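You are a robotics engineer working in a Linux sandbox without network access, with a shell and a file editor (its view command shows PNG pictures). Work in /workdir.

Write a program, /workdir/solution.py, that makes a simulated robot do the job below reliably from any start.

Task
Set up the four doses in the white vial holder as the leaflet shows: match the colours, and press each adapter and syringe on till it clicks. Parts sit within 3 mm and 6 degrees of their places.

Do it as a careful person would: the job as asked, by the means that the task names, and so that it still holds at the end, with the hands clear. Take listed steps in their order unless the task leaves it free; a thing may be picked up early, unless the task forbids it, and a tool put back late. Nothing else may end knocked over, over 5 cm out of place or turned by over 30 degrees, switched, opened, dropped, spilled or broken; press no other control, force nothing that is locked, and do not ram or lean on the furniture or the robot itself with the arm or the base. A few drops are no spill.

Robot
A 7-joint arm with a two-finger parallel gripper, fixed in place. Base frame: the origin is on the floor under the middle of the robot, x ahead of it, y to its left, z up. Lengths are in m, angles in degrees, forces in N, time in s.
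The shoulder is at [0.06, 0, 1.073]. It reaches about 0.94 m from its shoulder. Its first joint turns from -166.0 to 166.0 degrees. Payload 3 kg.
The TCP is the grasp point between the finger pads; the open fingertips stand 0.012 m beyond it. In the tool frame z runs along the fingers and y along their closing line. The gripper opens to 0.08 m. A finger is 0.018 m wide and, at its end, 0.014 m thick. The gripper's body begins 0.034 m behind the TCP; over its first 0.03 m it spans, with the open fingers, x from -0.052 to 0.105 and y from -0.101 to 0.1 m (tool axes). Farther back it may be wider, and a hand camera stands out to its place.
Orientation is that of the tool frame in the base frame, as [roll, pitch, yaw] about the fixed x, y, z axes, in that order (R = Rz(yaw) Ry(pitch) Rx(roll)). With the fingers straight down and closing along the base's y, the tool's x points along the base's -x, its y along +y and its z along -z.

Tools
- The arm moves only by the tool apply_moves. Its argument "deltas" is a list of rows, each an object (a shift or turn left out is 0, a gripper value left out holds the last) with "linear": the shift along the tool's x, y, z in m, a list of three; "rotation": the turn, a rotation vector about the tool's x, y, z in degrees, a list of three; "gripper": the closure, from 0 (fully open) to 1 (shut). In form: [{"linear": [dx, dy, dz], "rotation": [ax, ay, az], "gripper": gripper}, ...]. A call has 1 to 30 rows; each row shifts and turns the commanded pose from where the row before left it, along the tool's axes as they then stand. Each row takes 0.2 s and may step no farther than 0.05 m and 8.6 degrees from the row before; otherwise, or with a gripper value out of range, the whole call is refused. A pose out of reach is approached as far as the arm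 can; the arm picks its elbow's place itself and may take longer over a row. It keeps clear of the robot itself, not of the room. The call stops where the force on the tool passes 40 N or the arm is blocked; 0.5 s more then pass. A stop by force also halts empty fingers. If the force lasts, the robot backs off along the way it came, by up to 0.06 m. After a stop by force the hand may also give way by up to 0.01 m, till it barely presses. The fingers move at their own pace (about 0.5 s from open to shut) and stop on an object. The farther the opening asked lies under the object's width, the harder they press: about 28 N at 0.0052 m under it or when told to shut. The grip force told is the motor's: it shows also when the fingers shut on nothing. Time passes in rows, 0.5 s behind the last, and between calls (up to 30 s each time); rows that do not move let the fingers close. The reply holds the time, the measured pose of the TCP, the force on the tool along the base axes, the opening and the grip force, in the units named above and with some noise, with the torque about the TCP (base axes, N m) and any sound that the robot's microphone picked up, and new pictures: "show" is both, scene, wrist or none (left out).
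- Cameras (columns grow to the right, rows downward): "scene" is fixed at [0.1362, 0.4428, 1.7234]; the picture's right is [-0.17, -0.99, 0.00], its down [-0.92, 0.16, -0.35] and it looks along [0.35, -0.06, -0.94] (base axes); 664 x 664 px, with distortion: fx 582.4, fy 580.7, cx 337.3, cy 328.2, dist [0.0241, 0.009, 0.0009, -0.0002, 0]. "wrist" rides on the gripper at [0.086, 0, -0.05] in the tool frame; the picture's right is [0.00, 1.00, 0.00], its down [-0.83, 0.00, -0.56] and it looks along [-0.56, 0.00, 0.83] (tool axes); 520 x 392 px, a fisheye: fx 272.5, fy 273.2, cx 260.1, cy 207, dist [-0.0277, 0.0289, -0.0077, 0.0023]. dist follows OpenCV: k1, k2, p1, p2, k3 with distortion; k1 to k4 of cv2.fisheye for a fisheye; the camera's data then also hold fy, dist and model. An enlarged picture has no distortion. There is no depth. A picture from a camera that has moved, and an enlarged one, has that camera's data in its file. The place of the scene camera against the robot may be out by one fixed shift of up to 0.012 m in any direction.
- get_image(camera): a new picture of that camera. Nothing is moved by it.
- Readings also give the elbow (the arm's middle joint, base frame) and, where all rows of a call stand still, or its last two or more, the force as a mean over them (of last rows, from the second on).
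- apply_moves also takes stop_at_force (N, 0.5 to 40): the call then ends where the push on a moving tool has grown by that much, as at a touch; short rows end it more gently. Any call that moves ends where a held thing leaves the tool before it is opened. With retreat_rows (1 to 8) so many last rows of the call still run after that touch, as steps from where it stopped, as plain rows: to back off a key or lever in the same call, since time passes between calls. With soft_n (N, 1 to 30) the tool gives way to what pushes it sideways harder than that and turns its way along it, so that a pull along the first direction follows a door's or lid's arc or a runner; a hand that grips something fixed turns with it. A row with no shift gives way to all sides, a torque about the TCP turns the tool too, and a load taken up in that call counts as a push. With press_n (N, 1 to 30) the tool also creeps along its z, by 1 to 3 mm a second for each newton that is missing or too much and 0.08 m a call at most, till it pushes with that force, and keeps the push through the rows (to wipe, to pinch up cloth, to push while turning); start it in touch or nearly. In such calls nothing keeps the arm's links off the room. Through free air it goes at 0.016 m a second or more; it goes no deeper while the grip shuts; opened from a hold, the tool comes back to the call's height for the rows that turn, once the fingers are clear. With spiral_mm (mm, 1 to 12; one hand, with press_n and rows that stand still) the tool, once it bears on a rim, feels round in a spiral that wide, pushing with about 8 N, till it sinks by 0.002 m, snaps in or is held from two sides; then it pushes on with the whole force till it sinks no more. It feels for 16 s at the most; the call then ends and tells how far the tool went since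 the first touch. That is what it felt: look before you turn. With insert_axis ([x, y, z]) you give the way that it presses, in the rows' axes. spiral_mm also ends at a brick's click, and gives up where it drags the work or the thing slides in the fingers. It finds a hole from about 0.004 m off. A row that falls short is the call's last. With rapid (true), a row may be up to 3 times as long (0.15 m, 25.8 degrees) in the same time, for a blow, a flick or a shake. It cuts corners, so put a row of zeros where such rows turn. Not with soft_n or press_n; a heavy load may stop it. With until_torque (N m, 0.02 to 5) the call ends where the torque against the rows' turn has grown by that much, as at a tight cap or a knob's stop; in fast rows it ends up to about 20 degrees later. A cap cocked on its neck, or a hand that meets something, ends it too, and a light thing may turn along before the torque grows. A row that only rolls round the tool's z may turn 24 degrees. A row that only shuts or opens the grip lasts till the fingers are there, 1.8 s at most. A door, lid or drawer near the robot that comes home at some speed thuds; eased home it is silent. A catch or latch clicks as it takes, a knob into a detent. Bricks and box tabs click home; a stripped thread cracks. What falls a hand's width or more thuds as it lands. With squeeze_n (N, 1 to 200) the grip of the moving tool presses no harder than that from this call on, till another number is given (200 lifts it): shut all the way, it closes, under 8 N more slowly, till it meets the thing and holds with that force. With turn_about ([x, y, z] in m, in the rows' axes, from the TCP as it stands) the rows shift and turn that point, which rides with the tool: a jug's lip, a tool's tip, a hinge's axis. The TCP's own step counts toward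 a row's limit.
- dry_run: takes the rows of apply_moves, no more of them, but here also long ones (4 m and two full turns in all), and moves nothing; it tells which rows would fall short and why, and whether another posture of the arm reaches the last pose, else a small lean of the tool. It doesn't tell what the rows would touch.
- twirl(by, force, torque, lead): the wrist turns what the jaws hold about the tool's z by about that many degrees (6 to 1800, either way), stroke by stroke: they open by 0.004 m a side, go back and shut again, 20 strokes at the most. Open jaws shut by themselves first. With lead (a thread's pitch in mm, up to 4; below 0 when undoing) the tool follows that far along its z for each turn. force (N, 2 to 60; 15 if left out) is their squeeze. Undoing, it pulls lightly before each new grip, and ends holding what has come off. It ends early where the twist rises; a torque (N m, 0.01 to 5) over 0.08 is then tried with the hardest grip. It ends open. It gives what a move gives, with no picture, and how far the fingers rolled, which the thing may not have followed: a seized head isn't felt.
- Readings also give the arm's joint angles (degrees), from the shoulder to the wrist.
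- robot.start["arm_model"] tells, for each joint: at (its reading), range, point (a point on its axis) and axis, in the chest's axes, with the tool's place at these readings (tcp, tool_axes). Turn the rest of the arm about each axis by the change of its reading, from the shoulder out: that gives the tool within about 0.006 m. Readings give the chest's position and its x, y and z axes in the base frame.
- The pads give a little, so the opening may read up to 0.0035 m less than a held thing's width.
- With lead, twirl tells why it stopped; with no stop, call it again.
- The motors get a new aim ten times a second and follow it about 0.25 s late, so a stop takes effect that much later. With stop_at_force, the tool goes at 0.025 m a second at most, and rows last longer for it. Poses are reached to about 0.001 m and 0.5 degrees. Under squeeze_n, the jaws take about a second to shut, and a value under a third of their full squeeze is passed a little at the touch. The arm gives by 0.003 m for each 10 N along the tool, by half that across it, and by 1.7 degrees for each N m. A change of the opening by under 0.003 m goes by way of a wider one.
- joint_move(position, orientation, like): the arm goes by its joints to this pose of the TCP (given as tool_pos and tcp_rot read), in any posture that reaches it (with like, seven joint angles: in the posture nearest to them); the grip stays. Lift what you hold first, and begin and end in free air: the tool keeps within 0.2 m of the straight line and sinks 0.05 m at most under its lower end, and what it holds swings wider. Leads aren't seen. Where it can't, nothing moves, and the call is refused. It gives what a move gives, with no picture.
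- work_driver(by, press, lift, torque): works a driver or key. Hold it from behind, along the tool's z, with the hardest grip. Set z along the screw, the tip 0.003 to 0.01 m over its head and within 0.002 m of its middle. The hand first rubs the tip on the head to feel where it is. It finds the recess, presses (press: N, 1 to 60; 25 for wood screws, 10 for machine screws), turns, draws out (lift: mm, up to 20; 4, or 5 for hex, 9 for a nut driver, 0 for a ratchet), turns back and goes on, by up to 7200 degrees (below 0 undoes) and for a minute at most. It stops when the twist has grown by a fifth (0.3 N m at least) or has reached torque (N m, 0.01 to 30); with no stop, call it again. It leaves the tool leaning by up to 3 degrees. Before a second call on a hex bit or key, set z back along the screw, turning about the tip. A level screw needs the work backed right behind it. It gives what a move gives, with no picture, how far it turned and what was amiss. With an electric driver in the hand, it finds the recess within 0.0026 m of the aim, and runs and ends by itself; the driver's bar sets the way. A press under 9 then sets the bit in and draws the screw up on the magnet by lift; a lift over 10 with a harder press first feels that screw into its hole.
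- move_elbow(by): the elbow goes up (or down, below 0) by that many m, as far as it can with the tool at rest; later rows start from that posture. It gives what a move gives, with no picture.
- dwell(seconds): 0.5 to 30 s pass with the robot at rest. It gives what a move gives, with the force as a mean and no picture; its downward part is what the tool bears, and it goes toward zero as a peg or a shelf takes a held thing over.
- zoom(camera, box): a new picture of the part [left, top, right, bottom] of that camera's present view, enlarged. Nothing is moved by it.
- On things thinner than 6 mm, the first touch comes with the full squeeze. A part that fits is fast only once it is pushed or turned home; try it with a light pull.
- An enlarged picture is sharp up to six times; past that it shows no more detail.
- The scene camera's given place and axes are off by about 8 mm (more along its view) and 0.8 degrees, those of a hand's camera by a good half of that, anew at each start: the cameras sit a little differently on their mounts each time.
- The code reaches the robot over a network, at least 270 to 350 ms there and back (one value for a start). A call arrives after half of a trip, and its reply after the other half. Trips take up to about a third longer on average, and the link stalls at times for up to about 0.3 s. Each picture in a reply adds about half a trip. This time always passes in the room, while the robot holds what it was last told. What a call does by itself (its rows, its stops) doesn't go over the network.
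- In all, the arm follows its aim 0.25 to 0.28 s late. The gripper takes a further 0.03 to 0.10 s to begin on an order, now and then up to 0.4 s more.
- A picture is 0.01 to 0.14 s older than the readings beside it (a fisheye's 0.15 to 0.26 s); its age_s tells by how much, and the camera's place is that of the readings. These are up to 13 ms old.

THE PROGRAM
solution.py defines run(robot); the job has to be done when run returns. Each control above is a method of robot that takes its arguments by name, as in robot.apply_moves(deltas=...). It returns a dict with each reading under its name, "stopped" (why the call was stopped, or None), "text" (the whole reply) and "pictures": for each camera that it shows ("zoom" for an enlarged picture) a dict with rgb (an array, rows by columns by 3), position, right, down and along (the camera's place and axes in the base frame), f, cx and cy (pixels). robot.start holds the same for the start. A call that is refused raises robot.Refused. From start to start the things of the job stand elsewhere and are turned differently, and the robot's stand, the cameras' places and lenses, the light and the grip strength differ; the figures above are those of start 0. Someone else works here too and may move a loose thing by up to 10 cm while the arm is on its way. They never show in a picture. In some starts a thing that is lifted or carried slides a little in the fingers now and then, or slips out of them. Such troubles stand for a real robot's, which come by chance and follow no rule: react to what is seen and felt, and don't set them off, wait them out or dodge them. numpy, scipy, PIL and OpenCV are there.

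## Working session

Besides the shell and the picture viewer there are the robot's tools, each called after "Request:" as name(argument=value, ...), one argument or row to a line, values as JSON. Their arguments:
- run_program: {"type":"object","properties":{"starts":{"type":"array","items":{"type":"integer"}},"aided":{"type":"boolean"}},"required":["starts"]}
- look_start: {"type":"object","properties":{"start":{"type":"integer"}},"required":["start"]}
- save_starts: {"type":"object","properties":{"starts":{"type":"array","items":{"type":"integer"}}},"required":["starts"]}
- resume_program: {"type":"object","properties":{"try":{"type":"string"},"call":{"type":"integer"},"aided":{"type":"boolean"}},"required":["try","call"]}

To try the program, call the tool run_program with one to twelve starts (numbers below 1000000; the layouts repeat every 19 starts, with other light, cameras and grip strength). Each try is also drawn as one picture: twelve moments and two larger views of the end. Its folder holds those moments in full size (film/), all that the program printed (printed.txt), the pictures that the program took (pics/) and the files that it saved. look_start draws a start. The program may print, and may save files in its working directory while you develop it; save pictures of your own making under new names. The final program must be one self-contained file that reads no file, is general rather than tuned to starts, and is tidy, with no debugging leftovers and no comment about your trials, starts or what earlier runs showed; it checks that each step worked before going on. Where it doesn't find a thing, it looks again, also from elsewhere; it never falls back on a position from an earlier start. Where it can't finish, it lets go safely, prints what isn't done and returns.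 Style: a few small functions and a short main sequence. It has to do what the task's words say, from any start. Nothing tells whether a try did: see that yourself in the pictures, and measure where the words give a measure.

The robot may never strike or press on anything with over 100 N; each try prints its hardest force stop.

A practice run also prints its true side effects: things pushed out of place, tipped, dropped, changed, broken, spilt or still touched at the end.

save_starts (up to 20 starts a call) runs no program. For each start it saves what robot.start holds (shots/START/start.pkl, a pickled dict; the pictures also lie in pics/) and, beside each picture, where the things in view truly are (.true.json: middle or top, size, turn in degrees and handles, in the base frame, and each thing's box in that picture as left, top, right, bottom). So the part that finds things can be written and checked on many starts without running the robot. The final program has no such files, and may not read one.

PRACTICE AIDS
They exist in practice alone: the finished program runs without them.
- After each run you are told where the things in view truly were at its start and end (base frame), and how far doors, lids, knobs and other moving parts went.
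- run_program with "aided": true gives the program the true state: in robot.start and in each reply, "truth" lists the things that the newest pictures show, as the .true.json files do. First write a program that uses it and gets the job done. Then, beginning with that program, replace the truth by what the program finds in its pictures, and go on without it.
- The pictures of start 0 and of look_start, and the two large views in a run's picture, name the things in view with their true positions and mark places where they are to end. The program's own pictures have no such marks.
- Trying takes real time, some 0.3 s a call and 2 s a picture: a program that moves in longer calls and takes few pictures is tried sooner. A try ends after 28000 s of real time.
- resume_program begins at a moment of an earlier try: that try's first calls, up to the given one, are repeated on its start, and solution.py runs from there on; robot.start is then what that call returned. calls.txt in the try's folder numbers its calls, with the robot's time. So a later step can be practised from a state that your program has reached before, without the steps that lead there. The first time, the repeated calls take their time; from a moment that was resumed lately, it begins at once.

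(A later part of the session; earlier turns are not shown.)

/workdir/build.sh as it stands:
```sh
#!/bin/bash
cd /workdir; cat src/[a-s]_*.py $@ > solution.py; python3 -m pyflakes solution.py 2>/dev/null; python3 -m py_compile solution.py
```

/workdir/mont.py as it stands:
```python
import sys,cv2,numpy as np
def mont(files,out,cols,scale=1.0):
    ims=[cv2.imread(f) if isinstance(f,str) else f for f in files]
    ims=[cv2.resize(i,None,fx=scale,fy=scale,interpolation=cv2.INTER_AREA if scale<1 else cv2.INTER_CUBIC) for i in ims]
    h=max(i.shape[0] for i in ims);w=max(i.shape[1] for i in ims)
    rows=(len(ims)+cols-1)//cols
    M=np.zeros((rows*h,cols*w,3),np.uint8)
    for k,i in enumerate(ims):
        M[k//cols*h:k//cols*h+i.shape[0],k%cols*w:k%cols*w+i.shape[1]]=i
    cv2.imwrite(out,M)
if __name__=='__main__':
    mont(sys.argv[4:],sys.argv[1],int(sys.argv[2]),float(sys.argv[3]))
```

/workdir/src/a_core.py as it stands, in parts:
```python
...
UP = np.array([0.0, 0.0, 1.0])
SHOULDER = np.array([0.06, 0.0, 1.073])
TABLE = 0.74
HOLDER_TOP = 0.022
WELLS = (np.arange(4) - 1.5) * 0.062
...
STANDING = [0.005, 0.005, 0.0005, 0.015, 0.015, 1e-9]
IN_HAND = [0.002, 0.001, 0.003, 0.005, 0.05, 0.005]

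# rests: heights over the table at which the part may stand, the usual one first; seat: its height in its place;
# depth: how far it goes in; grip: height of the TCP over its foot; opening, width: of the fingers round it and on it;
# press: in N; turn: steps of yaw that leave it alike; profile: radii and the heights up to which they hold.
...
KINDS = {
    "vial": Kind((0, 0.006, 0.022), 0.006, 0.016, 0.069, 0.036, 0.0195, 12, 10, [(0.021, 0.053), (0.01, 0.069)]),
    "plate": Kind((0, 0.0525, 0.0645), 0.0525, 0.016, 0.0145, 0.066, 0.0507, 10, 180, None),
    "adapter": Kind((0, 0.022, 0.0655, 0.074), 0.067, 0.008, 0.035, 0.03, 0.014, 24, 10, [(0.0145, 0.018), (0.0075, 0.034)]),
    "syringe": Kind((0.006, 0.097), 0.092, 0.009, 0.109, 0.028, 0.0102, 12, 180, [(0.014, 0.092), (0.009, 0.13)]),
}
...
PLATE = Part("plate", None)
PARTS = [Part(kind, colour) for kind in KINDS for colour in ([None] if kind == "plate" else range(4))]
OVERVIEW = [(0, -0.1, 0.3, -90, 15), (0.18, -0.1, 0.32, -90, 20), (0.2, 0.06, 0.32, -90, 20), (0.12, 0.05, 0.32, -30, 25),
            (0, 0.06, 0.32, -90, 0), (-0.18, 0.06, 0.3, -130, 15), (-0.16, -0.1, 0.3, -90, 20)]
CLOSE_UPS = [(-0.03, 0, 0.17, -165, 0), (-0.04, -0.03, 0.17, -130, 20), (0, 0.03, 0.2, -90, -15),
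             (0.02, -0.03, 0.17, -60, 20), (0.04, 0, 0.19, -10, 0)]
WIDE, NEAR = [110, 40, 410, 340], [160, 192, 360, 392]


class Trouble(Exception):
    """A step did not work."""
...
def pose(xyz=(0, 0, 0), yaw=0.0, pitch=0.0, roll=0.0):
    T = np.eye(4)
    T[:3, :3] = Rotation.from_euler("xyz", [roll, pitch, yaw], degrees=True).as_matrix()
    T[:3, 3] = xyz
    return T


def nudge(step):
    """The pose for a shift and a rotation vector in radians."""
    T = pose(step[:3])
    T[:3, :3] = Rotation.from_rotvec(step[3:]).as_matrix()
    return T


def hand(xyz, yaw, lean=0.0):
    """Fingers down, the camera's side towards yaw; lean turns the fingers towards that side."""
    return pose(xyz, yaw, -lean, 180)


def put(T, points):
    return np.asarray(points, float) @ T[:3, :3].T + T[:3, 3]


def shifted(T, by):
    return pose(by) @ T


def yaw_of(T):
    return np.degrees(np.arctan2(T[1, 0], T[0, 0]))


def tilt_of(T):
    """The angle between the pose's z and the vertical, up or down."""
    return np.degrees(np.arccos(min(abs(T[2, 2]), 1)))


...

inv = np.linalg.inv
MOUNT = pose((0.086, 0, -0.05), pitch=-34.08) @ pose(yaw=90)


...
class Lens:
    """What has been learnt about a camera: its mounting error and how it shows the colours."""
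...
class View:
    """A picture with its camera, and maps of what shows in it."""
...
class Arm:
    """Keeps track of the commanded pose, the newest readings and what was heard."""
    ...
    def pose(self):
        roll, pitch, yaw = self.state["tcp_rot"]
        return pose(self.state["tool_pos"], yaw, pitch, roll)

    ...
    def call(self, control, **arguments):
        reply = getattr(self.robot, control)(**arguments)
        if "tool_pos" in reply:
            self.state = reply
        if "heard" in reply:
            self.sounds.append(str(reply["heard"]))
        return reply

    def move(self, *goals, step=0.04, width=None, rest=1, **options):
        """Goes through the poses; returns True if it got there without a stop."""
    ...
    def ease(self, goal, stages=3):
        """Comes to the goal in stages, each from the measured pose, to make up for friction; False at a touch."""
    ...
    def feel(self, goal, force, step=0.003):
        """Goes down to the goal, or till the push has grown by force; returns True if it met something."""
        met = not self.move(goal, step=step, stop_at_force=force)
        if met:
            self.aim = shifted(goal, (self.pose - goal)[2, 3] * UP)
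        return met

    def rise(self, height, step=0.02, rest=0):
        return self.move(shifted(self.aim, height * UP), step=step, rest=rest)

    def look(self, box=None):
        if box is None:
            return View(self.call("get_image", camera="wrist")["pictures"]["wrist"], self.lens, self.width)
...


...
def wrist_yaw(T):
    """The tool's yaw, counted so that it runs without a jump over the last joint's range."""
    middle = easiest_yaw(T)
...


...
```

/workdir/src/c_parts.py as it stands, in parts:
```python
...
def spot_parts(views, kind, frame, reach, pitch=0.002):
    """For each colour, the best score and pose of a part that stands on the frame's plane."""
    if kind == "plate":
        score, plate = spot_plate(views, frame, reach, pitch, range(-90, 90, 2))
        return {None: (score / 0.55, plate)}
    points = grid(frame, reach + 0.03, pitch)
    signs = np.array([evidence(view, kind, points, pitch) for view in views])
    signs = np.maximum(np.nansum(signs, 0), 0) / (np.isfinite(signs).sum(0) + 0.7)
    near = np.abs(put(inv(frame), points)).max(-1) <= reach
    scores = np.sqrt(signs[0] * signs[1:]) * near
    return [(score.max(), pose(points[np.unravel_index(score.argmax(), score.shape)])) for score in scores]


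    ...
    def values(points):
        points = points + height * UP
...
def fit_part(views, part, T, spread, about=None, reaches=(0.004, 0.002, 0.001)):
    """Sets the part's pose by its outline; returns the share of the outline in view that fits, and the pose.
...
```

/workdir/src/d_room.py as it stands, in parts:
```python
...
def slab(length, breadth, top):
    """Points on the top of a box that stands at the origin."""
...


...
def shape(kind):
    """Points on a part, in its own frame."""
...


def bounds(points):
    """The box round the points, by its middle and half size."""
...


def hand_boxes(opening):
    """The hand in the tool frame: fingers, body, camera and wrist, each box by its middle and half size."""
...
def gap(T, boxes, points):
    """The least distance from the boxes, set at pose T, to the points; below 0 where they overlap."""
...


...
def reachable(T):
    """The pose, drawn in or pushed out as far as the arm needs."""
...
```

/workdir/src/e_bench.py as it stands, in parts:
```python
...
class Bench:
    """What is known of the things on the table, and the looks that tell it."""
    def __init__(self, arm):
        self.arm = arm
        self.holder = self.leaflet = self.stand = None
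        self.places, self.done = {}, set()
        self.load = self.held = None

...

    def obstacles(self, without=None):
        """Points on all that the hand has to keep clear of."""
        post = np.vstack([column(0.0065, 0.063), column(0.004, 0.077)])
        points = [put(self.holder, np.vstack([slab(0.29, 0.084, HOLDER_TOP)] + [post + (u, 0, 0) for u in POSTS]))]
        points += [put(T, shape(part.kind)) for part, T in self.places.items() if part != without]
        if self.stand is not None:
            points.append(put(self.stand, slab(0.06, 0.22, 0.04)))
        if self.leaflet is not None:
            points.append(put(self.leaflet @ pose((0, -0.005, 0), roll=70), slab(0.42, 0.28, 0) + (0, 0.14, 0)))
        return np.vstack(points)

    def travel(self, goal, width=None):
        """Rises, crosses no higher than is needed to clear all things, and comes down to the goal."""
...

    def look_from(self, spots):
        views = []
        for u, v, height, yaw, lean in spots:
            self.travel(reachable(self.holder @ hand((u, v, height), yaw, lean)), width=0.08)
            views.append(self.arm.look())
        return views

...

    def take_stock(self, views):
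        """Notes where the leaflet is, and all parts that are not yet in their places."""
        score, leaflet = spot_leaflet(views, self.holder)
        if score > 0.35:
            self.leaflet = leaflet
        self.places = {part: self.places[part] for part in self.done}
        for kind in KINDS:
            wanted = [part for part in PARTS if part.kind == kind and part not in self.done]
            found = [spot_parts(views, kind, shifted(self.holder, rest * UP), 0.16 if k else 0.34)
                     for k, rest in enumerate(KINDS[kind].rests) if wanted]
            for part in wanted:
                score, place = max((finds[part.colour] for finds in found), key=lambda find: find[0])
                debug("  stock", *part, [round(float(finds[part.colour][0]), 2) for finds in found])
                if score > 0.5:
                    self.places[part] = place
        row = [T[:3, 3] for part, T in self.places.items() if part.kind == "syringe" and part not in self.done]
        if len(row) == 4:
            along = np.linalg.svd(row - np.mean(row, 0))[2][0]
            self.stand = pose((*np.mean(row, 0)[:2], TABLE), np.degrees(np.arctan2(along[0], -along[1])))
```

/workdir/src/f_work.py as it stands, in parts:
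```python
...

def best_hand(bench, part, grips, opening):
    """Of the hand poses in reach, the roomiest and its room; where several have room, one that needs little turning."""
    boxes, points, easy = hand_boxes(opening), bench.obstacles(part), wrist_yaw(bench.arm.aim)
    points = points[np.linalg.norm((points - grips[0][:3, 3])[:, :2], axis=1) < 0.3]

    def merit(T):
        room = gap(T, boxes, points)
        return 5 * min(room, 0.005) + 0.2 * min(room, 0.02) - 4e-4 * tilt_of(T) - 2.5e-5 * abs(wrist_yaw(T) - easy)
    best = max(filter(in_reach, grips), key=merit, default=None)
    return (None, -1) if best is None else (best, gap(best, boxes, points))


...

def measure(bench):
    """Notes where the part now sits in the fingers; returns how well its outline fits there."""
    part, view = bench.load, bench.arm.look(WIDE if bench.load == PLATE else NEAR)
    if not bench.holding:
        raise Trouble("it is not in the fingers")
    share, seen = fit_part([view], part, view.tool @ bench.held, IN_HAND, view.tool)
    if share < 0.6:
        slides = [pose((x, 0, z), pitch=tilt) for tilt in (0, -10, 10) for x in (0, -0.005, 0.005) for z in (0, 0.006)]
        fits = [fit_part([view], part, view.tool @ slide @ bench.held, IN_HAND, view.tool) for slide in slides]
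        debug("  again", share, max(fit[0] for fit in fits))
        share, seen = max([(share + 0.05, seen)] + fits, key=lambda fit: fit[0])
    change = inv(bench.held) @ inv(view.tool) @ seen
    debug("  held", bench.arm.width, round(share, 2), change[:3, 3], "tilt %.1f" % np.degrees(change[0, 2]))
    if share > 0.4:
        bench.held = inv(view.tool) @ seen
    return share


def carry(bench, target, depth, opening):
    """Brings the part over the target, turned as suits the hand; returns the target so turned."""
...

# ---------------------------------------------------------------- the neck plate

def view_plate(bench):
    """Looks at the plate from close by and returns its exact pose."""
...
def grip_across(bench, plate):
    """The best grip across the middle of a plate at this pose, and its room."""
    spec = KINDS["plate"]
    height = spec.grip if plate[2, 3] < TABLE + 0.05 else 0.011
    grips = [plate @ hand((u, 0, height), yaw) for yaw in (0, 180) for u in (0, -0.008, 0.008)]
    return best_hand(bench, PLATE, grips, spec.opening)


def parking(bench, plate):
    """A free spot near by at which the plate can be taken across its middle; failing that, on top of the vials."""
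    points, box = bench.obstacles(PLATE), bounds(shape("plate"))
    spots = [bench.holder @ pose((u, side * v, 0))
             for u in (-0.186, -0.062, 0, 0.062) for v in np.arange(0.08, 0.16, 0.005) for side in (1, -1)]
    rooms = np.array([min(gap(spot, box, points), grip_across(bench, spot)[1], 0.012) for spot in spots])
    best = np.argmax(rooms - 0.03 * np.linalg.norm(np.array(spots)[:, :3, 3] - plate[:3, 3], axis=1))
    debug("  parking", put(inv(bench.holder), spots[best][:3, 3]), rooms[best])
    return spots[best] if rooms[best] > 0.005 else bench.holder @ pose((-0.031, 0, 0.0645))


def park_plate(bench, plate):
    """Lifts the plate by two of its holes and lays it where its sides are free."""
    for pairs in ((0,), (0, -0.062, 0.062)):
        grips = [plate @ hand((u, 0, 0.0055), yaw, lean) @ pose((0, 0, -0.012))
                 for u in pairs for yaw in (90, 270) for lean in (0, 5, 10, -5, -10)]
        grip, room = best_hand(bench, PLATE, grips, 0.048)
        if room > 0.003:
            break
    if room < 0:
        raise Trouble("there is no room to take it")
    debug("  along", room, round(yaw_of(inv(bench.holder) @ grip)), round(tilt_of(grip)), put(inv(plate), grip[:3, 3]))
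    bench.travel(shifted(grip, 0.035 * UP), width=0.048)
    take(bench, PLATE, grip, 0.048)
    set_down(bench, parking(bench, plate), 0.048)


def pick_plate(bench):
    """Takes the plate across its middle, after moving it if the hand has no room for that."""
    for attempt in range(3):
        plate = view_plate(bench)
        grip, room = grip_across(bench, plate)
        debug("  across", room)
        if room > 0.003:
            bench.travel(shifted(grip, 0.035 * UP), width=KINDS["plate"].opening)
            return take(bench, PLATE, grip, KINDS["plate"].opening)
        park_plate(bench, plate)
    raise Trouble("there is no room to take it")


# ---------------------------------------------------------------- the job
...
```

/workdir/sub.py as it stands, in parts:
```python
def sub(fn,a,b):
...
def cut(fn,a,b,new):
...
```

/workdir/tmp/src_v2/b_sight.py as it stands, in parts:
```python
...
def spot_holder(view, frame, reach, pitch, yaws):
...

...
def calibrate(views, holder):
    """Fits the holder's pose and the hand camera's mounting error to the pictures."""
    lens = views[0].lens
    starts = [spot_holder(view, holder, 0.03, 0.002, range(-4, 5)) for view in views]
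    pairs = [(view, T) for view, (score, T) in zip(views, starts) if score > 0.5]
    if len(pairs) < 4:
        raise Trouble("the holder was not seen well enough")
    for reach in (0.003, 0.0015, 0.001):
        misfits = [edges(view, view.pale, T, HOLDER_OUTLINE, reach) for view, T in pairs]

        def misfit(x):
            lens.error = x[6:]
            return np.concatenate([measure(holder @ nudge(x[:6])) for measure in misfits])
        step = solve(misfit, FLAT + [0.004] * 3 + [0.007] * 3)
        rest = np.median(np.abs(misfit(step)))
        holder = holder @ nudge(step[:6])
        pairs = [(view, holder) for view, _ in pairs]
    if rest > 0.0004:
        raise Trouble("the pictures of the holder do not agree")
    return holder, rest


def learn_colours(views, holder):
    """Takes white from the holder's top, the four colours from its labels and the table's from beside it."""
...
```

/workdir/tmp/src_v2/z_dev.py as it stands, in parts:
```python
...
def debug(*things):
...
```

```bash
cd /workdir; cat sub.py; echo ------; cat rep.py; echo ------; cat t37.py; echo -----; cat t40.py; echo ----; cat t15.py; cat src/y_drop.py src/y_exp.py
```

```text
def sub(fn,a,b):
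    s=open(fn).read(); assert a in s,(fn,a); open(fn,'w').write(s.replace(a,b,1))
def cut(fn,a,b,new):
    s=open(fn).read(); i=s.index(a); j=s.index(b,i) if b else len(s); open(fn,'w').write(s[:i]+new+s[j:])
A,B,C,D,E,F=['src/%s.py'%n for n in ('a_core','b_sight','c_parts','d_room','e_bench','f_work')]
------
"""report on runs: final truth against seats, disturbances, notable notes"""
from dev import *
import re,os
COL=['blue','red','green','yellow']
def name(p): return 'neck plate' if p==PLATE else {'vial':'%s band vial','adapter':'%s vial adapter','syringe':'%s band syringe'}[p.kind]%COL[p.colour]
Z={'vial':0.781,'plate':0.799,'adapter':0.824,'syringe':0.897}
for run in sys.argv[1:]:
    L=pickle.load(open(run+'/log.pkl','rb'));notes=open(run+'/notes.txt').read()
    m=re.search(r'holder \[(.*?)\] (\S+)',notes)
    H=pose(np.array(m[1].split(),float)/1000,float(m[2])) if m else np.eye(4)
    last={};ev=[]
    for i,l in enumerate(L,1):
        r=l['reply']
        if 'tool_pos' in r: tcp=np.array(r['tool_pos']);w=r['grip_width']
        for t in r.get('truth',[]):
            n=t['name'];c=np.array(t['centre'])
            if n in last and np.linalg.norm(c-last[n][0])>0.004:
                far=np.linalg.norm(c[:2]-tcp[:2])>0.04
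                if far: ev.append('   [%d] %s moved %s tilt %s (last seen %d)'%(i,n,((c-last[n][0])*1000).round(),t.get('tilt'),last[n][2]))
            last[n]=(c,t,i)
    bad=[];worst=[0,0]
    if last:
      for p in PARTS:
        c,t,_=last.get(name(p),(np.zeros(3),{},0))
        s=put(H,(0 if p==PLATE else WELLS[p.colour],0,0));s[2]=Z[p.kind]
        e=np.linalg.norm(c-s)*1000;worst=[max(worst[0],round(e,1)),max(worst[1],t.get('tilt',0))]
        if e>2.5 or t.get('tilt',0)>4: bad.append('%s %.0fmm %sdeg'%(name(p),e,t.get('tilt')))
    tm=[l['reply']['time'] for l in L if 'time' in l['reply']][-1]
    print(os.path.basename(run),'OK' if last and not bad else 'unaided' if not last else 'BAD %s'%bad[:3],'worst',worst,'calls',len(L),'t',tm)
    for e in ev[:6]: print(e)
    shown=0
    for ln in notes.splitlines():
        k=re.search(r'held (\S+) (\S+) \[(.*?)\] tilt (\S+)',ln)
        big=k and (abs(np.array(k[3].split(),float)).max()>3.5 or abs(float(k[4]))>5.5 or float(k[2])<0.55)
        if re.search('TROUBLE|STOP|HEARD|NOTE',ln) or big:
            shown+=1
            if shown<=14: print('  ',ln[:170])
    extra=notes.count('pressed')-13
    if extra>0: print('   extra presses',extra)
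------
from t33 import *
debug=lambda *a:print('   ',*a)
import dev,t33; dev.debug=debug
for k in sorted(LAY):
    b=bench_of(k);out=[]
    for p in PARTS[:9]:
        if p==PLATE:
            t0=time.time();g,r=grip_across(b,b.places[p]);out.append('across %.1f'%(r*1000))
            if r<=0.003: dev.debug=lambda *a:out.append(a[1:]);parking(b,b.places[p]);out.append('%.1fs'%(time.time()-t0))
        else:
            spec=KINDS[p.kind];base=b.places[p][:3,3]
            g,r=best_hand(b,p,[hand(base+(spec.grip+abs(l)*7e-5)*UP,yaw_of(b.holder)+y,l)@pose(roll=ro) for y in range(0,360,10) for l in (0,-10,10,20,30,40) for ro in ((0,-8,8) if p.kind=='adapter' else (0,))],spec.opening)
            if r<0.005 or tilt_of(g)>1: out.append((p.kind[0],p.colour,round(r*1000,1),round(np.degrees(np.arcsin(g[2,0]))),round(np.degrees(np.arcsin(g[2,1])))))
        b.places[p]=b.seat(p)
    print(k,*out)
-----
from t22 import *
ims=[]
for run in sys.argv[1:]:
    L,lens,H=setup(run);V=[View(l['reply']['pictures']['zoom'],lens,0.08) for l in L[-6:] if l['control']=='zoom'][-2:];out=[]
    for p in PARTS[5:]:
        seat=H@pose((WELLS[p.colour],0,KINDS[p.kind].seat))
        s,T=fit_part(V,p,seat,[0.003,0.003,0.003,0.03,0.03,1e-9]);d=inv(seat)@T;h={'adapter':0.017,'syringe':0.065}[p.kind]
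        out.append('%.2f %s %.1f'%(s,((put(d,(0,0,h))-h*UP)*1000).round(1),tilt_of(d)))
    print(run[-8:],' | '.join(out[:4]));print('        ',' | '.join(out[4:]))
    if not ims: ims=[over(v,p,seat) for v in V]
mont(ims,'tmp/m.png',2,1)
----
from dev import *
COL=['blue','red','green','yellow']
def setup(run):
    L=pickle.load(open(run+'/log.pkl','rb'))
    lens=Lens();P=[l for l in L if l['control']=='get_image']
    near=[View(l['reply']['pictures']['wrist'],lens,0.08) for l in P[7:12]]
    import re
    m=re.search(r'holder \[(.*?)\] (\S+)',open(run+'/notes.txt').read())
    H=pose(np.array(m[1].split(),float)/1000,float(m[2]))
    H,_=calibrate(near,H);learn_colours(near,H)
    return L,lens,H
def truth(L,i,kind,c):
    n={'vial':'%s band vial','adapter':'%s vial adapter','syringe':'%s band syringe','plate':'neck plate%.0s'}[kind]%COL[c]
    t=[t for t in L[i-1]['reply'].get('truth',[]) if t['name']==n]
    return t[0] if t else None
def zoom(L,i,lens): return View(L[i-1]['reply']['pictures']['zoom'],lens,0.02)
if __name__=='__main__':
  L,lens,H=setup('runs/012_start15')
  for kind,items,g0 in(('vial',[(0,26,30),(1,39,43),(2,52,56),(3,65,69)],[0.021,0.029,0.046,0.00445,0.0685]),('adapter',[(0,104,108),(1,119,123),(2,134,138),(3,149,153)],[0.0145,0,0.0165,0.0075,0.034])):
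    g=np.array(g0);V=[(c,zoom(L,i,lens),k) for c,a,b in items for k,i in enumerate((a,b))]
    tr=np.array([truth(L,a,kind,c)['centre'][:2] for c,a,b in items]);xy=np.array([[t,t] for t in tr])
    def outl(v,T,g,c,k):
        lo,hi,si=band(v,T,*g[:3]);col=lens.colours[c];im=v.hue@col/(col@col)
        if kind=='vial': return [(im,lo),(im,hi),(im,si),(v.pale,circle([0,0,g[4]],g[3]))]
        return [(im,lo),(im,si)]+([(v.pale,circle([0,0,g[4]],-g[3]))] if k==0 else [])
    for reach in(0.003,0.0015,0.001):
        E=[]
        for c,v,k in V:
            T=pose((*xy[c,k],TABLE))
            for j,(im,o) in enumerate(outl(v,T,g,c,k)):
                o=o.copy();E.append((c,v,k,j,o,edges(v,im,T,o,reach)))
        def res(x,split=False):
            gg=g+x[:5];XY=xy+x[5:].reshape(4,2,2);R=[]
            for c,v,k,j,o,m in E:
                T=pose((*XY[c,k],TABLE));o[:]=outl(v,T,gg,c,k)[j][1];R.append(m(T))
            return R if split else np.concatenate(R+[(XY[:,0]-tr).ravel()*0.7,(XY[:,0]-XY[:,1])[:,0]*0])
        x=solve(res,[0.001]*5+[0.003]*16);R=res(x,True);g=g+x[:5];xy=xy+x[5:].reshape(4,2,2)
    print(kind,g*1000)
    for c in range(4):
        v=V[2*c+1][1];print(' ',c,'hover-truth',(xy[c,0]-tr[c])*1000,'grip-hover (tool)',v.tool[:2,:2].T@(xy[c,1]-xy[c,0])*1000,'in tool',put(inv(v.tool),(*xy[c,1],TABLE))*1000,[(len(r),round(float(np.median(abs(r)))*1000,2)) for e,r in zip(E,R) if e[0]==c and len(r)])


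DROP = []
real_call = Arm.call


def dropping_call(self, control, **arguments):
    rows = arguments.get("deltas", [])
    if DROP and len(rows) > 4 and rows[-2] == {} and self.state["grasp_force"] > 10:
        k = int(DROP.pop() * (len(rows) - 3))
        rows = rows[:k + 2]
        rows[k] = dict(rows[k], gripper=1 - (self.width + 0.012) / 0.08)
        real_call(self, control, deltas=rows)
        reply = real_call(self, control, deltas=[{"gripper": 1}])
        reply["stopped"] = "dropped for practice"
        return reply
    return real_call(self, control, **arguments)


Arm.call = dropping_call


def run(robot):
    bench = Bench(Arm(robot))
    bench.find_holder()
    rng = np.random.default_rng(int(bench.holder[0, 3] * 1e6))
    for part in PARTS[:4]:
        set_part(bench, part)
    plain_carry = globals()["carry"]
    count = [0]

    def carry(*arguments):
        count[0] += 1
        if count[0] > 1 or rng.uniform() < 0.8 or arguments[1][2, 3] < TABLE + 0.06:
            DROP.append(rng.uniform(0.1, 0.9))
            debug("DROP", count[0], DROP[0])
        return plain_carry(*arguments)
    globals()["carry"] = carry
    try:
        pick_plate(bench)
        put_in(bench)
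    except Trouble as trouble:
        debug("TROUBLE", trouble)
        free_hand(bench)
    bench.look_from(OVERVIEW)
```

View /workdir/start0/pics/000_scene.png

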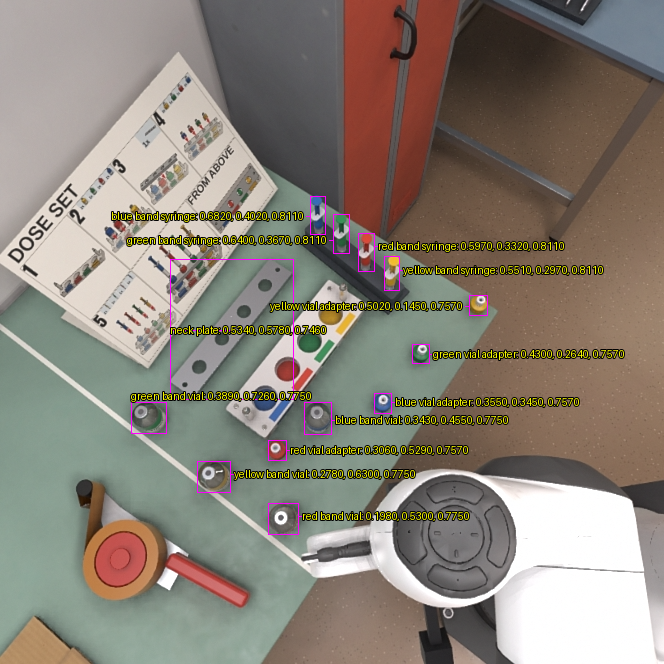

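```bash
cd /workdir; cp -r src tmp/src_v3; cat t33.py; cat dev.py; cat t39.py; python3 - <<'E'
import pickle,numpy as np
L=pickle.load(open('tmp/layouts.pkl','rb'))
k=sorted(L)[0];print(type(L[k]), list(L[k])[:30] if isinstance(L[k],dict) else len(L[k]))
E
```

```text
from dev import *
import types
COL=['blue','red','green','yellow']
def name(p): return 'neck plate' if p==PLATE else {'vial':'%s band vial','adapter':'%s vial adapter','syringe':'%s band syringe'}[p.kind]%COL[p.colour]
LAY=pickle.load(open('tmp/layouts.pkl','rb'))
def bench_of(k):
    H,t=LAY[k];b=Bench(types.SimpleNamespace(aim=H@hand((0,0,0.2),-90)));b.holder=H
    for p in PARTS:
        if name(p) in t: b.places[p]=pose((*t[name(p)]['centre'][:2],TABLE+KINDS[p.kind].rests[0]),t[name(p)]['yaw'])
    row=[T[:3,3] for p,T in b.places.items() if p.kind=='syringe'];al=np.linalg.svd(row-np.mean(row,0))[2][0]
    b.stand=pose((*np.mean(row,0)[:2],TABLE),np.degrees(np.arctan2(al[0],-al[1])))
    if 'dose leaflet' in t:
        l=t['dose leaflet'];b.leaflet=pose((*l['centre'][:2],TABLE),l['yaw'])@pose((0,-0.092,0))
    return b
if __name__=='__main__':
  for k in LAY:
    b=bench_of(k);out=[]
    for p in PARTS[:9]:
        if p!=PLATE and p in b.places:
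            spec=KINDS[p.kind];base=b.places[p][:3,3]
            def room(step,leans,up=0):
                g,r=best_hand(b,p,[hand(base+(spec.grip+up+abs(l)*7e-5)*UP,yaw_of(b.holder)+y,l) for y in range(0,360,step) for l in leans],spec.opening)
                return (round(r*1000,1),round(yaw_of(inv(b.holder)@g)),round(np.degrees(np.arcsin(g[2,0])))) if g is not None else (-99,)
            r=room(10,(0,-10,10,20,30,40))
            if r[0]<5: out.append((p.kind,p.colour,(put(inv(b.holder),base)[:2]*1000).round(),r,room(5,(0,-10,-20,10,20,30,40,50)),room(5,(0,-10,10,20,30,40),0.005)))
        b.places[p]=b.seat(p)
    print(k,b.leaflet is not None and (put(inv(b.holder),b.leaflet[:3,3])*1000).round()[:2]);[print('   ',*o) for o in out]
import pickle,time,sys,glob
exec(''.join(open(f).read() for f in sorted(glob.glob('/workdir/src/[a-s]_*.py'))))
np.set_printoptions(suppress=True,precision=2,linewidth=200)
def save(fn,im): cv2.imwrite(fn,np.ascontiguousarray(im[...,::-1]))
from mont import mont
from dev import *
import re,os
for run in sys.argv[1:]:
    L=pickle.load(open(run+'/log.pkl','rb'));tg=[(int(m[1]),m[2]) for m in re.finditer(r'\[(\d+)\] (pick \w+ \d|plate) ',open(run+'/notes.txt').read())]
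    last={}
    for i,l in enumerate(L,1):
        r=l['reply']
        if 'tool_pos' in r: tcp=np.array(r['tool_pos'])
        for t in r.get('truth',[]):
            n=t['name'];c=np.array(t['centre'])
            if n in last and np.linalg.norm(c-last[n][0])>0.015 and abs(c[2]-last[n][0][2])<0.002 and c[2]<0.82 and abs(c[2]-0.781)>0.002 and (r.get('grasp_force',0)<5 or np.linalg.norm(c[:2]-tcp[:2])>0.03):
                print(os.path.basename(run),n,((c-last[n][0])[:2]*1000).round(),'between',last[n][1],i,'targets',[b for a,b in tg if a<=last[n][1]][-1:]+[b for a,b in tg if last[n][1]<a<i],'tcp-old',((tcp-last[n][0])*1000).round())
            last[n]=(c,i)
<class 'tuple'> 2
```

```bash
cd /workdir; python3 t39.py runs/01[2-9]_start* 2>&1 | tail -40; ls shots | head -80 | tr '\n' ' '
```

```text
015_start0 blue band vial [-14. -51.] between 36 37 targets ['plate'] tcp-old [ 1.  1. 86.]
017_start1 red vial adapter [ 43. -52.] between 113 114 targets ['plate'] tcp-old [64. 32. 64.]
017_start7 red band vial [17. 57.] between 42 43 targets ['pick vial 1'] tcp-old [ 1.  0. 86.]
017_start9 neck plate [54. 18.] between 100 101 targets ['plate'] tcp-old [ 0. -2. 34.]
018_start12 neck plate [-33.  47.] between 102 103 targets ['plate'] tcp-old [-3. -1. 45.]
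019_start18 neck plate [ 53. -51.] between 102 103 targets ['plate'] tcp-old [-1. -0. 43.]
0 1 10 11 12 13 14 15 16 17 18 2 3 4 5 6 7 8 9 
```

```bash
cd /workdir; cat > e5.py <<'E'
from sub import *
# ---- core
sub(A,'''IN_HAND = [0.002, 0.001, 0.003, 0.005, 0.05, 0.005]
''','''IN_HAND = [0.002, 0.001, 0.003, 0.005, 0.05, 0.005]
SEATED = [0.003, 0.003, 0.003, 0.03, 0.03, 1e-9]
ROOM = 0.003
''')
sub(A,'''WIDE, NEAR = [110, 40, 410, 340], [160, 192, 360, 392]
''','''FRONT = [(-0.06, -0.1, 0.27, -115, -10), (0.06, -0.1, 0.27, -65, -10)]
WIDE, MIDDLE, NEAR = [110, 40, 410, 340], [110, 70, 410, 370], [160, 192, 360, 392]
''')
sub(A,'''OVERVIEW = [(0,''','''CLICKING = ("adapter", "syringe")

# Places of the hand to look from, in the holder's frame: along it, behind it, height, yaw and lean.
OVERVIEW = [(0,''')
sub(A,'''        reply = getattr(self.robot, control)(**arguments)
''','''        try:
            reply = getattr(self.robot, control)(**arguments)
        except self.robot.Refused as refusal:
            raise Trouble(f"the robot refused: {refusal}")
''')
# ---- parts: found parts keep the frame's yaw
sub(C,"pose(points[np.unravel_index(score.argmax(), score.shape)])) for score in scores]",
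      "pose(points[np.unravel_index(score.argmax(), score.shape)], yaw_of(frame))) for score in scores]")
# ---- bench
sub(E,"self.holder = self.leaflet = self.stand = None","self.holder = self.leaflet = self.stand_yaw = None")
sub(E,'''        if self.stand is not None:
            points.append(put(self.stand, slab(0.06, 0.22, 0.04)))
''','''        points += [put(self.places[part], slab(0.06, 0.056, 0.034)) for part in self.in_stand()]
''')
sub(E,'''    def obstacles(self''','''    def in_stand(self):
        return [part for part, T in self.places.items() if part.kind == "syringe" and T[2, 3] < TABLE + 0.05]

    def obstacles(self''')
cut(E,"    def look_from(","    def take_stock",'''    def look_from(self, spots, box=None, aside=(0, 0)):
        views = []
        for u, v, height, yaw, lean in spots:
            self.travel(reachable(self.holder @ hand((u + aside[0], v + aside[1], height), yaw, lean)), width=0.08)
            views.append(self.arm.look(box))
        return views

    def find_holder(self):
        """Finds the holder roughly from afar, then exactly with the hand's camera; swings the arm to look again."""
        arm, home = self.arm, self.arm.aim
        for swing in (-30, 20, -60, 0):
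            score, self.holder = max((spot_holder(View(picture, Lens()), *WORK_AREA, 0.005, range(0, 360, 3))
                                      for picture in arm.state["pictures"].values()), key=lambda best: best[0])
            if score > 0.7:
                views = self.look_from(OVERVIEW + CLOSE_UPS)
                self.holder, misfit = calibrate(views[len(OVERVIEW):], self.holder)
                debug("holder", self.holder[:3, 3], yaw_of(self.holder), misfit, self.arm.lens.error, score)
                if misfit < 0.0004:
                    learn_colours(views[len(OVERVIEW):], self.holder)
                    return self.take_stock([View(view.data, view.lens, view.opening) for view in views])
            arm.rise(home[2, 3] - arm.aim[2, 3])
            arm.move(pose(SHOULDER, swing) @ shifted(home, -SHOULDER), rest=2, show="both")
        raise Trouble("the holder was not found")

''')
cut(E,"        row = [T[:3, 3] for",None,'''        row = [self.places[part][:3, 3] for part in self.in_stand()]
        if len(row) > (1 if self.stand_yaw is None else 2):
            along = np.linalg.svd(row - np.mean(row, 0))[2][0]
            self.stand_yaw = np.degrees(np.arctan2(along[0], -along[1]))
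        if self.stand_yaw is not None:
            self.places.update({part: pose(self.places[part][:3, 3], self.stand_yaw) for part in self.in_stand()})

    def amiss(self, parts):
        """Looks at the holder from its front; returns those of the parts that do not show in their seats."""
        views = self.look_from(FRONT, MIDDLE)

        def seated(part):
            share, seen = fit_part(views, part, self.seat(part), SEATED)
            off, middle = inv(self.seat(part)) @ seen, bounds(shape(part.kind))[0]
            debug("  seated", *part, round(share, 2), (put(off, middle) - middle)[0], round(tilt_of(off), 1))
            return share > 0.3 and np.linalg.norm(put(off, middle) - middle) < 0.003 and tilt_of(off) < 6
        return {part for part in parts if not seated(part)}
''')
sub(A,"TABLE = 0.74\n","TABLE = 0.74\n")
sub(A,'''inv = np.linalg.inv
''','''inv = np.linalg.inv
WORK_AREA = pose((0.4, 0.3, TABLE)), 0.4
''')
sub(B,'''    """Fits the holder's pose and the hand camera's mounting error to the pictures."""''','''    """Fits the hand camera's mounting error to the pictures; returns the holder's exact pose and the misfit left."""''')
sub(B,'''        raise Trouble("the holder was not seen well enough")''','''        return holder, np.inf''')
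sub(B,'''    if rest > 0.0004:
        raise Trouble("the pictures of the holder do not agree")
''','')
# ---- work
cut(F,"def best_hand(","def measure(",'''def best_hand(bench, part, opening, *choices):
    """The roomiest hand pose in reach and its room, from the first list of choices that gives room enough.

    Where several have room, it is one that needs little leaning and turning.
    """
    boxes, points, easy = hand_boxes(opening), bench.obstacles(part), wrist_yaw(bench.arm.aim)
    points = points[np.linalg.norm((points - choices[0][0][:3, 3])[:, :2], axis=1) < 0.3]

    def merit(T):
        room = gap(T, boxes, points)
        return 5 * min(room, 0.005) + 0.2 * min(room, 0.02) - 4e-4 * tilt_of(T) - 2.5e-5 * abs(wrist_yaw(T) - easy)
    best, most = None, -np.inf
    for poses in choices:
        T = max(filter(in_reach, poses), key=merit, default=None)
        if T is not None and gap(T, boxes, points) > most:
            best, most = T, gap(T, boxes, points)
        if most > ROOM:
            break
    return best, most


def take(bench, part, grip, opening):
    """Comes down to the grip, shuts the fingers and checks what they hold."""
    arm = bench.arm
    arm.move(shifted(grip, 0.035 * UP), width=opening, rest=2)
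    if not arm.ease(shifted(grip, 0.011 * UP)) or arm.feel(grip, 4):
        raise Trouble("the hand met something on its way down")
    arm.move(width=0)
    held = inv(arm.pose) @ bench.places[part]
    squared_by_pads = nudge([0, 0, 0, *np.cross(held[:3, 2], held[:3, 2] * [1, 0, 1])])
    bench.load, bench.held, bench.opening = part, squared_by_pads @ held, opening
    if measure(bench) < 0.45:
        let_go(bench)
        raise Trouble("it does not sit right in the fingers")


def lift(bench):
    """Lifts the part clear and checks that it, and nothing more, came up."""
    arm, height = bench.arm, 0.05 if bench.load.kind == "syringe" else 0.01
    arm.rise(height, 0.01, rest=3)
    debug("  weight", arm.state["mean force"])
    if arm.state["grasp_force"] < 5 or not bench.holding:
        let_go(bench)
        raise Trouble("it slipped out")
    if arm.state["mean force"][2] < -4:
        arm.feel(shifted(arm.aim, -height * UP), 8)
        let_go(bench)
        raise Trouble("something came up with it")


def pick(bench, part):
    """Grips a round part that stands upright."""
    arm, spec, place = bench.arm, KINDS[part.kind], bench.places[part]
    grips = [place @ hand((spec.grip + abs(lean) * 7e-5) * UP, yaw, lean)
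             for yaw in range(0, 360, spec.turn) for lean in (0, -10, 10, 20, 30, 40)]
    rolled = [grip @ pose(roll=roll) for grip in grips for roll in (-8, 8) if part.kind == "adapter"]
    grip, room = best_hand(bench, part, spec.opening, grips, rolled)
    if grip is None:
        raise Trouble("it is out of reach")
    debug("pick", *part, round(yaw_of(inv(bench.holder) @ grip)), round(np.degrees(np.arcsin(grip[2, 0]))), round(np.degrees(np.arcsin(grip[2, 1]))), room)
    bench.travel(shifted(grip, 0.05 * UP), width=0.06)
    share, stands = fit_part([arm.look(WIDE)], part, pose(place[:3, 3], yaw_of(grip)), STANDING)
    debug("  hover", share, (stands - place)[:3, 3], round(tilt_of(stands), 1))
    if share < 0.5:
        raise Trouble("it is no longer where it was seen")
    bench.places[part] = stands
    take(bench, part, shifted(grip, put(stands, spec.grip * UP) - put(place, spec.grip * UP)), spec.opening)


''')
cut(F,"def carry(","# ---------------------------------------------------------------- the neck",'''def carry(bench, target, depth):
    """Brings the part over the target, turned as suits the hand; returns the target so turned."""
    goals = [target @ pose(yaw=yaw) @ inv(bench.held) for yaw in range(0, 360, KINDS[bench.load.kind].turn)]
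    goal, room = best_hand(bench, bench.load, bench.opening, goals)
    if goal is None:
        raise Trouble("its place is out of reach")
    debug("  carry", round(yaw_of(inv(bench.holder) @ goal)), room)
    bench.travel(shifted(goal, (depth + 0.018) * UP))
    return goal @ bench.held


def lower(bench, target, depth, force, aside=0.0):
    """Lines the part up over the target and presses it down; returns how high above the target it ended."""
    arm = bench.arm
    measure(bench)
    goal = target @ inv(bench.held) @ pose((aside, 0, 0))
    arm.sounds.clear()
    if arm.ease(shifted(goal, min(depth + 0.003, (arm.pose - goal)[2, 3]) * UP)):
        debug("  over", (arm.pose - goal)[:2, 3])
        arm.feel(shifted(goal, -0.016 * UP), force)
    measure(bench)
    left = inv(target) @ arm.pose @ bench.held
    debug("  pressed", left[:3, 3], round(tilt_of(left), 1), arm.sounds)
    return left[2, 3]


def let_go(bench):
    bench.load = None
    bench.arm.move(width=bench.opening)
    bench.arm.rise(0.04)


def set_down(bench, spot):
    """Stands the part gently on the spot."""
    depth = 0.036 if bench.load.kind == "syringe" else 0
    bench.places[bench.load] = spot = carry(bench, spot, depth)
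    lower(bench, spot, depth, 4)
    let_go(bench)


def put_in(bench):
    """Presses the gripped part into its seat, feeling to either side if it does not go in."""
    arm, part, spec = bench.arm, bench.load, KINDS[bench.load.kind]
    seat, place = bench.seat(part), bench.places[part]
    if part.kind in CLICKING and np.linalg.norm((place - seat)[:2, 3]) < 0.004:
        seat = pose(seat[:3, 3], yaw_of(place))
    else:
        lift(bench)
        seat = carry(bench, seat, spec.depth)
    for aside in (0, 0, 0.0015, -0.0015, 0.003, -0.003):
        height = lower(bench, seat, spec.depth, spec.press, aside)
        clicked = any("snap" in sound for sound in arm.sounds)
        if (clicked or height < 0.001) if part.kind in CLICKING else height < 0.002:
            bench.places[part] = seat
            bench.done.add(part)
            return let_go(bench)
        arm.rise(spec.depth + 0.018 - height, 0.005)
    raise Trouble("it would not go in")


''')
sub(E,"self.load = self.held = None","self.load = self.held = self.opening = None")
sub(F,"best_hand(bench, PLATE, grips, spec.opening)","best_hand(bench, PLATE, spec.opening, grips)")
cut(F,"def parking(",None,'''def parking(bench, plate):
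    """A free spot near by at which the plate can be taken across its middle; failing that, on top of the vials."""
    points, box = bench.obstacles(PLATE), bounds(shape("plate"))
    now = put(inv(bench.holder), plate[:3, 3])[1]
    spots = [bench.holder @ pose((u, now + v, 0)) for u in (-0.062, 0, 0.062) for v in np.arange(-0.05, 0.051, 0.005)]
    rooms = np.array([min(gap(spot, box, points), grip_across(bench, spot)[1], 0.012) for spot in spots])
    best = np.argmax(rooms - 0.03 * np.linalg.norm(np.array(spots)[:, :3, 3] - plate[:3, 3], axis=1))
    debug("  parking", put(inv(bench.holder), spots[best][:3, 3]), rooms[best])
    return spots[best] if rooms[best] > ROOM + 0.0015 else bench.holder @ pose((WELLS[1], 0, KINDS["plate"].rests[2]))


def park_plate(bench, plate):
    """Lifts the plate by two of its holes and lays it where its sides are free."""
    def by_holes(*middles):
        return [plate @ hand((u, 0, 0.0055), yaw, lean) @ pose((0, 0, -0.012))
                for u in middles for yaw in (90, 270) for lean in (0, 5, 10, -5, -10)]
    grip, room = best_hand(bench, PLATE, 0.048, by_holes(0), by_holes(-0.062, 0.062))
    if room < 0:
        raise Trouble("there is no room to take it")
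    debug("  along", room, round(yaw_of(inv(bench.holder) @ grip)), round(tilt_of(grip)), put(inv(plate), grip[:3, 3]))
    bench.travel(shifted(grip, 0.035 * UP), width=0.048)
    take(bench, PLATE, grip, 0.048)
    lift(bench)
    set_down(bench, parking(bench, plate))


def pick_plate(bench):
    """Grips the plate across its middle, after moving it if the hand has no room for that."""
    for _ in range(3):
        plate = view_plate(bench)
        grip, room = grip_across(bench, plate)
        debug("  across", room)
        if room > ROOM:
            bench.travel(shifted(grip, 0.035 * UP), width=KINDS["plate"].opening)
            return take(bench, PLATE, grip, KINDS["plate"].opening)
        park_plate(bench, plate)
    raise Trouble("there is no room to take it")


# ---------------------------------------------------------------- the job

def name(part):
    return "the neck plate" if part == PLATE else f"the {part.kind} of dose {part.colour + 1}"


def free_hand(bench):
    """Stands what the hand holds back where it came from, or else right where it is, and lifts the hand."""
    arm = bench.arm
    try:
        if bench.holding:
            set_down(bench, bench.places[bench.load])
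    except Trouble:
        if bench.holding:
            arm.feel(shifted(arm.aim, (TABLE - arm.aim[2, 3]) * UP), 4, 0.005)
            let_go(bench)
    bench.load = None
    arm.rise(0.04)


def set_part(bench, part):
    """Puts one part into its seat; after any trouble it looks the table over, each time from elsewhere."""
    for aside in (None, (0, 0), (0.04, -0.03), (-0.04, -0.04), (0, -0.07), (0.02, 0)):
        try:
            if aside:
                bench.take_stock(bench.look_from(OVERVIEW, aside=aside))
            if part not in bench.places:
                raise Trouble("it was not found")
            pick_plate(bench) if part == PLATE else pick(bench, part)
            return put_in(bench)
        except Trouble as trouble:
            print(f"Trouble with {name(part)}: {trouble}.")
            debug("TROUBLE", *part, trouble)
            free_hand(bench)
    raise Trouble(f"{name(part)} could not be set")


def set_all(bench, kind):
    """Sets the parts of one kind, looks them over, and finds and sets again any that do not show in their seats."""
    parts = [part for part in PARTS if part.kind == kind]
    for part in parts:
        set_part(bench, part)
    for part in bench.amiss(parts):
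        print(f"Setting {name(part)} again.")
        debug("NOTE amiss", *part)
        bench.done.remove(part)
        del bench.places[part]
        set_part(bench, part)


def run(robot):
    bench = Bench(Arm(robot))
    try:
        bench.find_holder()
        for kind in KINDS:
            set_all(bench, kind)
        print("All four doses are set up.")
    except Trouble as trouble:
        print(f"Stopped: {trouble}. Not done:", ", ".join(name(part) for part in PARTS if part not in bench.done))
    bench.arm.rise(max(TABLE + 0.27 - bench.arm.aim[2, 3], 0))
''')
E
python3 e5.py && ./build.sh src/z_dev.py
python3 - <<'E'
import pickle,numpy as np
L=pickle.load(open('/workdir/tmp/layouts.pkl','rb'))
for k in sorted(L): H=L[k][0];print(k,H[:3,3].round(3),round(np.degrees(np.arctan2(H[1,0],H[0,0]))),end=' | ')
E
```

```text
0 [0.457 0.472 0.74 ] -45 | 1 [0.351 0.577 0.74 ] -45 | 2 [0.352 0.365 0.74 ] -45 | 3 [0.351 0.436 0.74 ] -45 | 4 [0.658 0.11  0.74 ] -90 | 5 [0.352 0.436 0.74 ] -45 | 6 [0.387 0.472 0.74 ] -45 | 7 [0.386 0.402 0.74 ] -45 | 8 [0.456 0.061 0.74 ] -90 | 9 [0.387 0.4   0.74 ] -45 | 10 [0.387 0.472 0.74 ] -45 | 11 [0.387 0.472 0.74 ] -45 | 12 [0.352 0.577 0.74 ] -45 | 13 [0.352 0.365 0.74 ] -45 | 14 [0.423 0.506 0.74 ] -45 | 15 [0.351 0.366 0.74 ] -45 | 16 [0.315 0.472 0.74 ] -45 | 17 [0.351 0.365 0.74 ] -45 | 18 [0.387 0.471 0.74 ] -45 | 
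```

```bash
cd /workdir; python3 - <<'E'
from sub import *
cut(F,"    for part in bench.amiss(parts):","def run(",'''    again = bench.amiss(parts)
    if again:
        print("Setting again:", ", ".join(map(name, again)))
        debug("NOTE amiss", again)
        bench.done.difference_update(again)
        bench.take_stock(bench.look_from(OVERVIEW))
    for part in again:
        set_part(bench, part)


''')
sub(E,"return {part for part in parts if not seated(part)}","return [part for part in parts if not seated(part)]")
E
./build.sh src/z_dev.py
```

```text
(no output)
```

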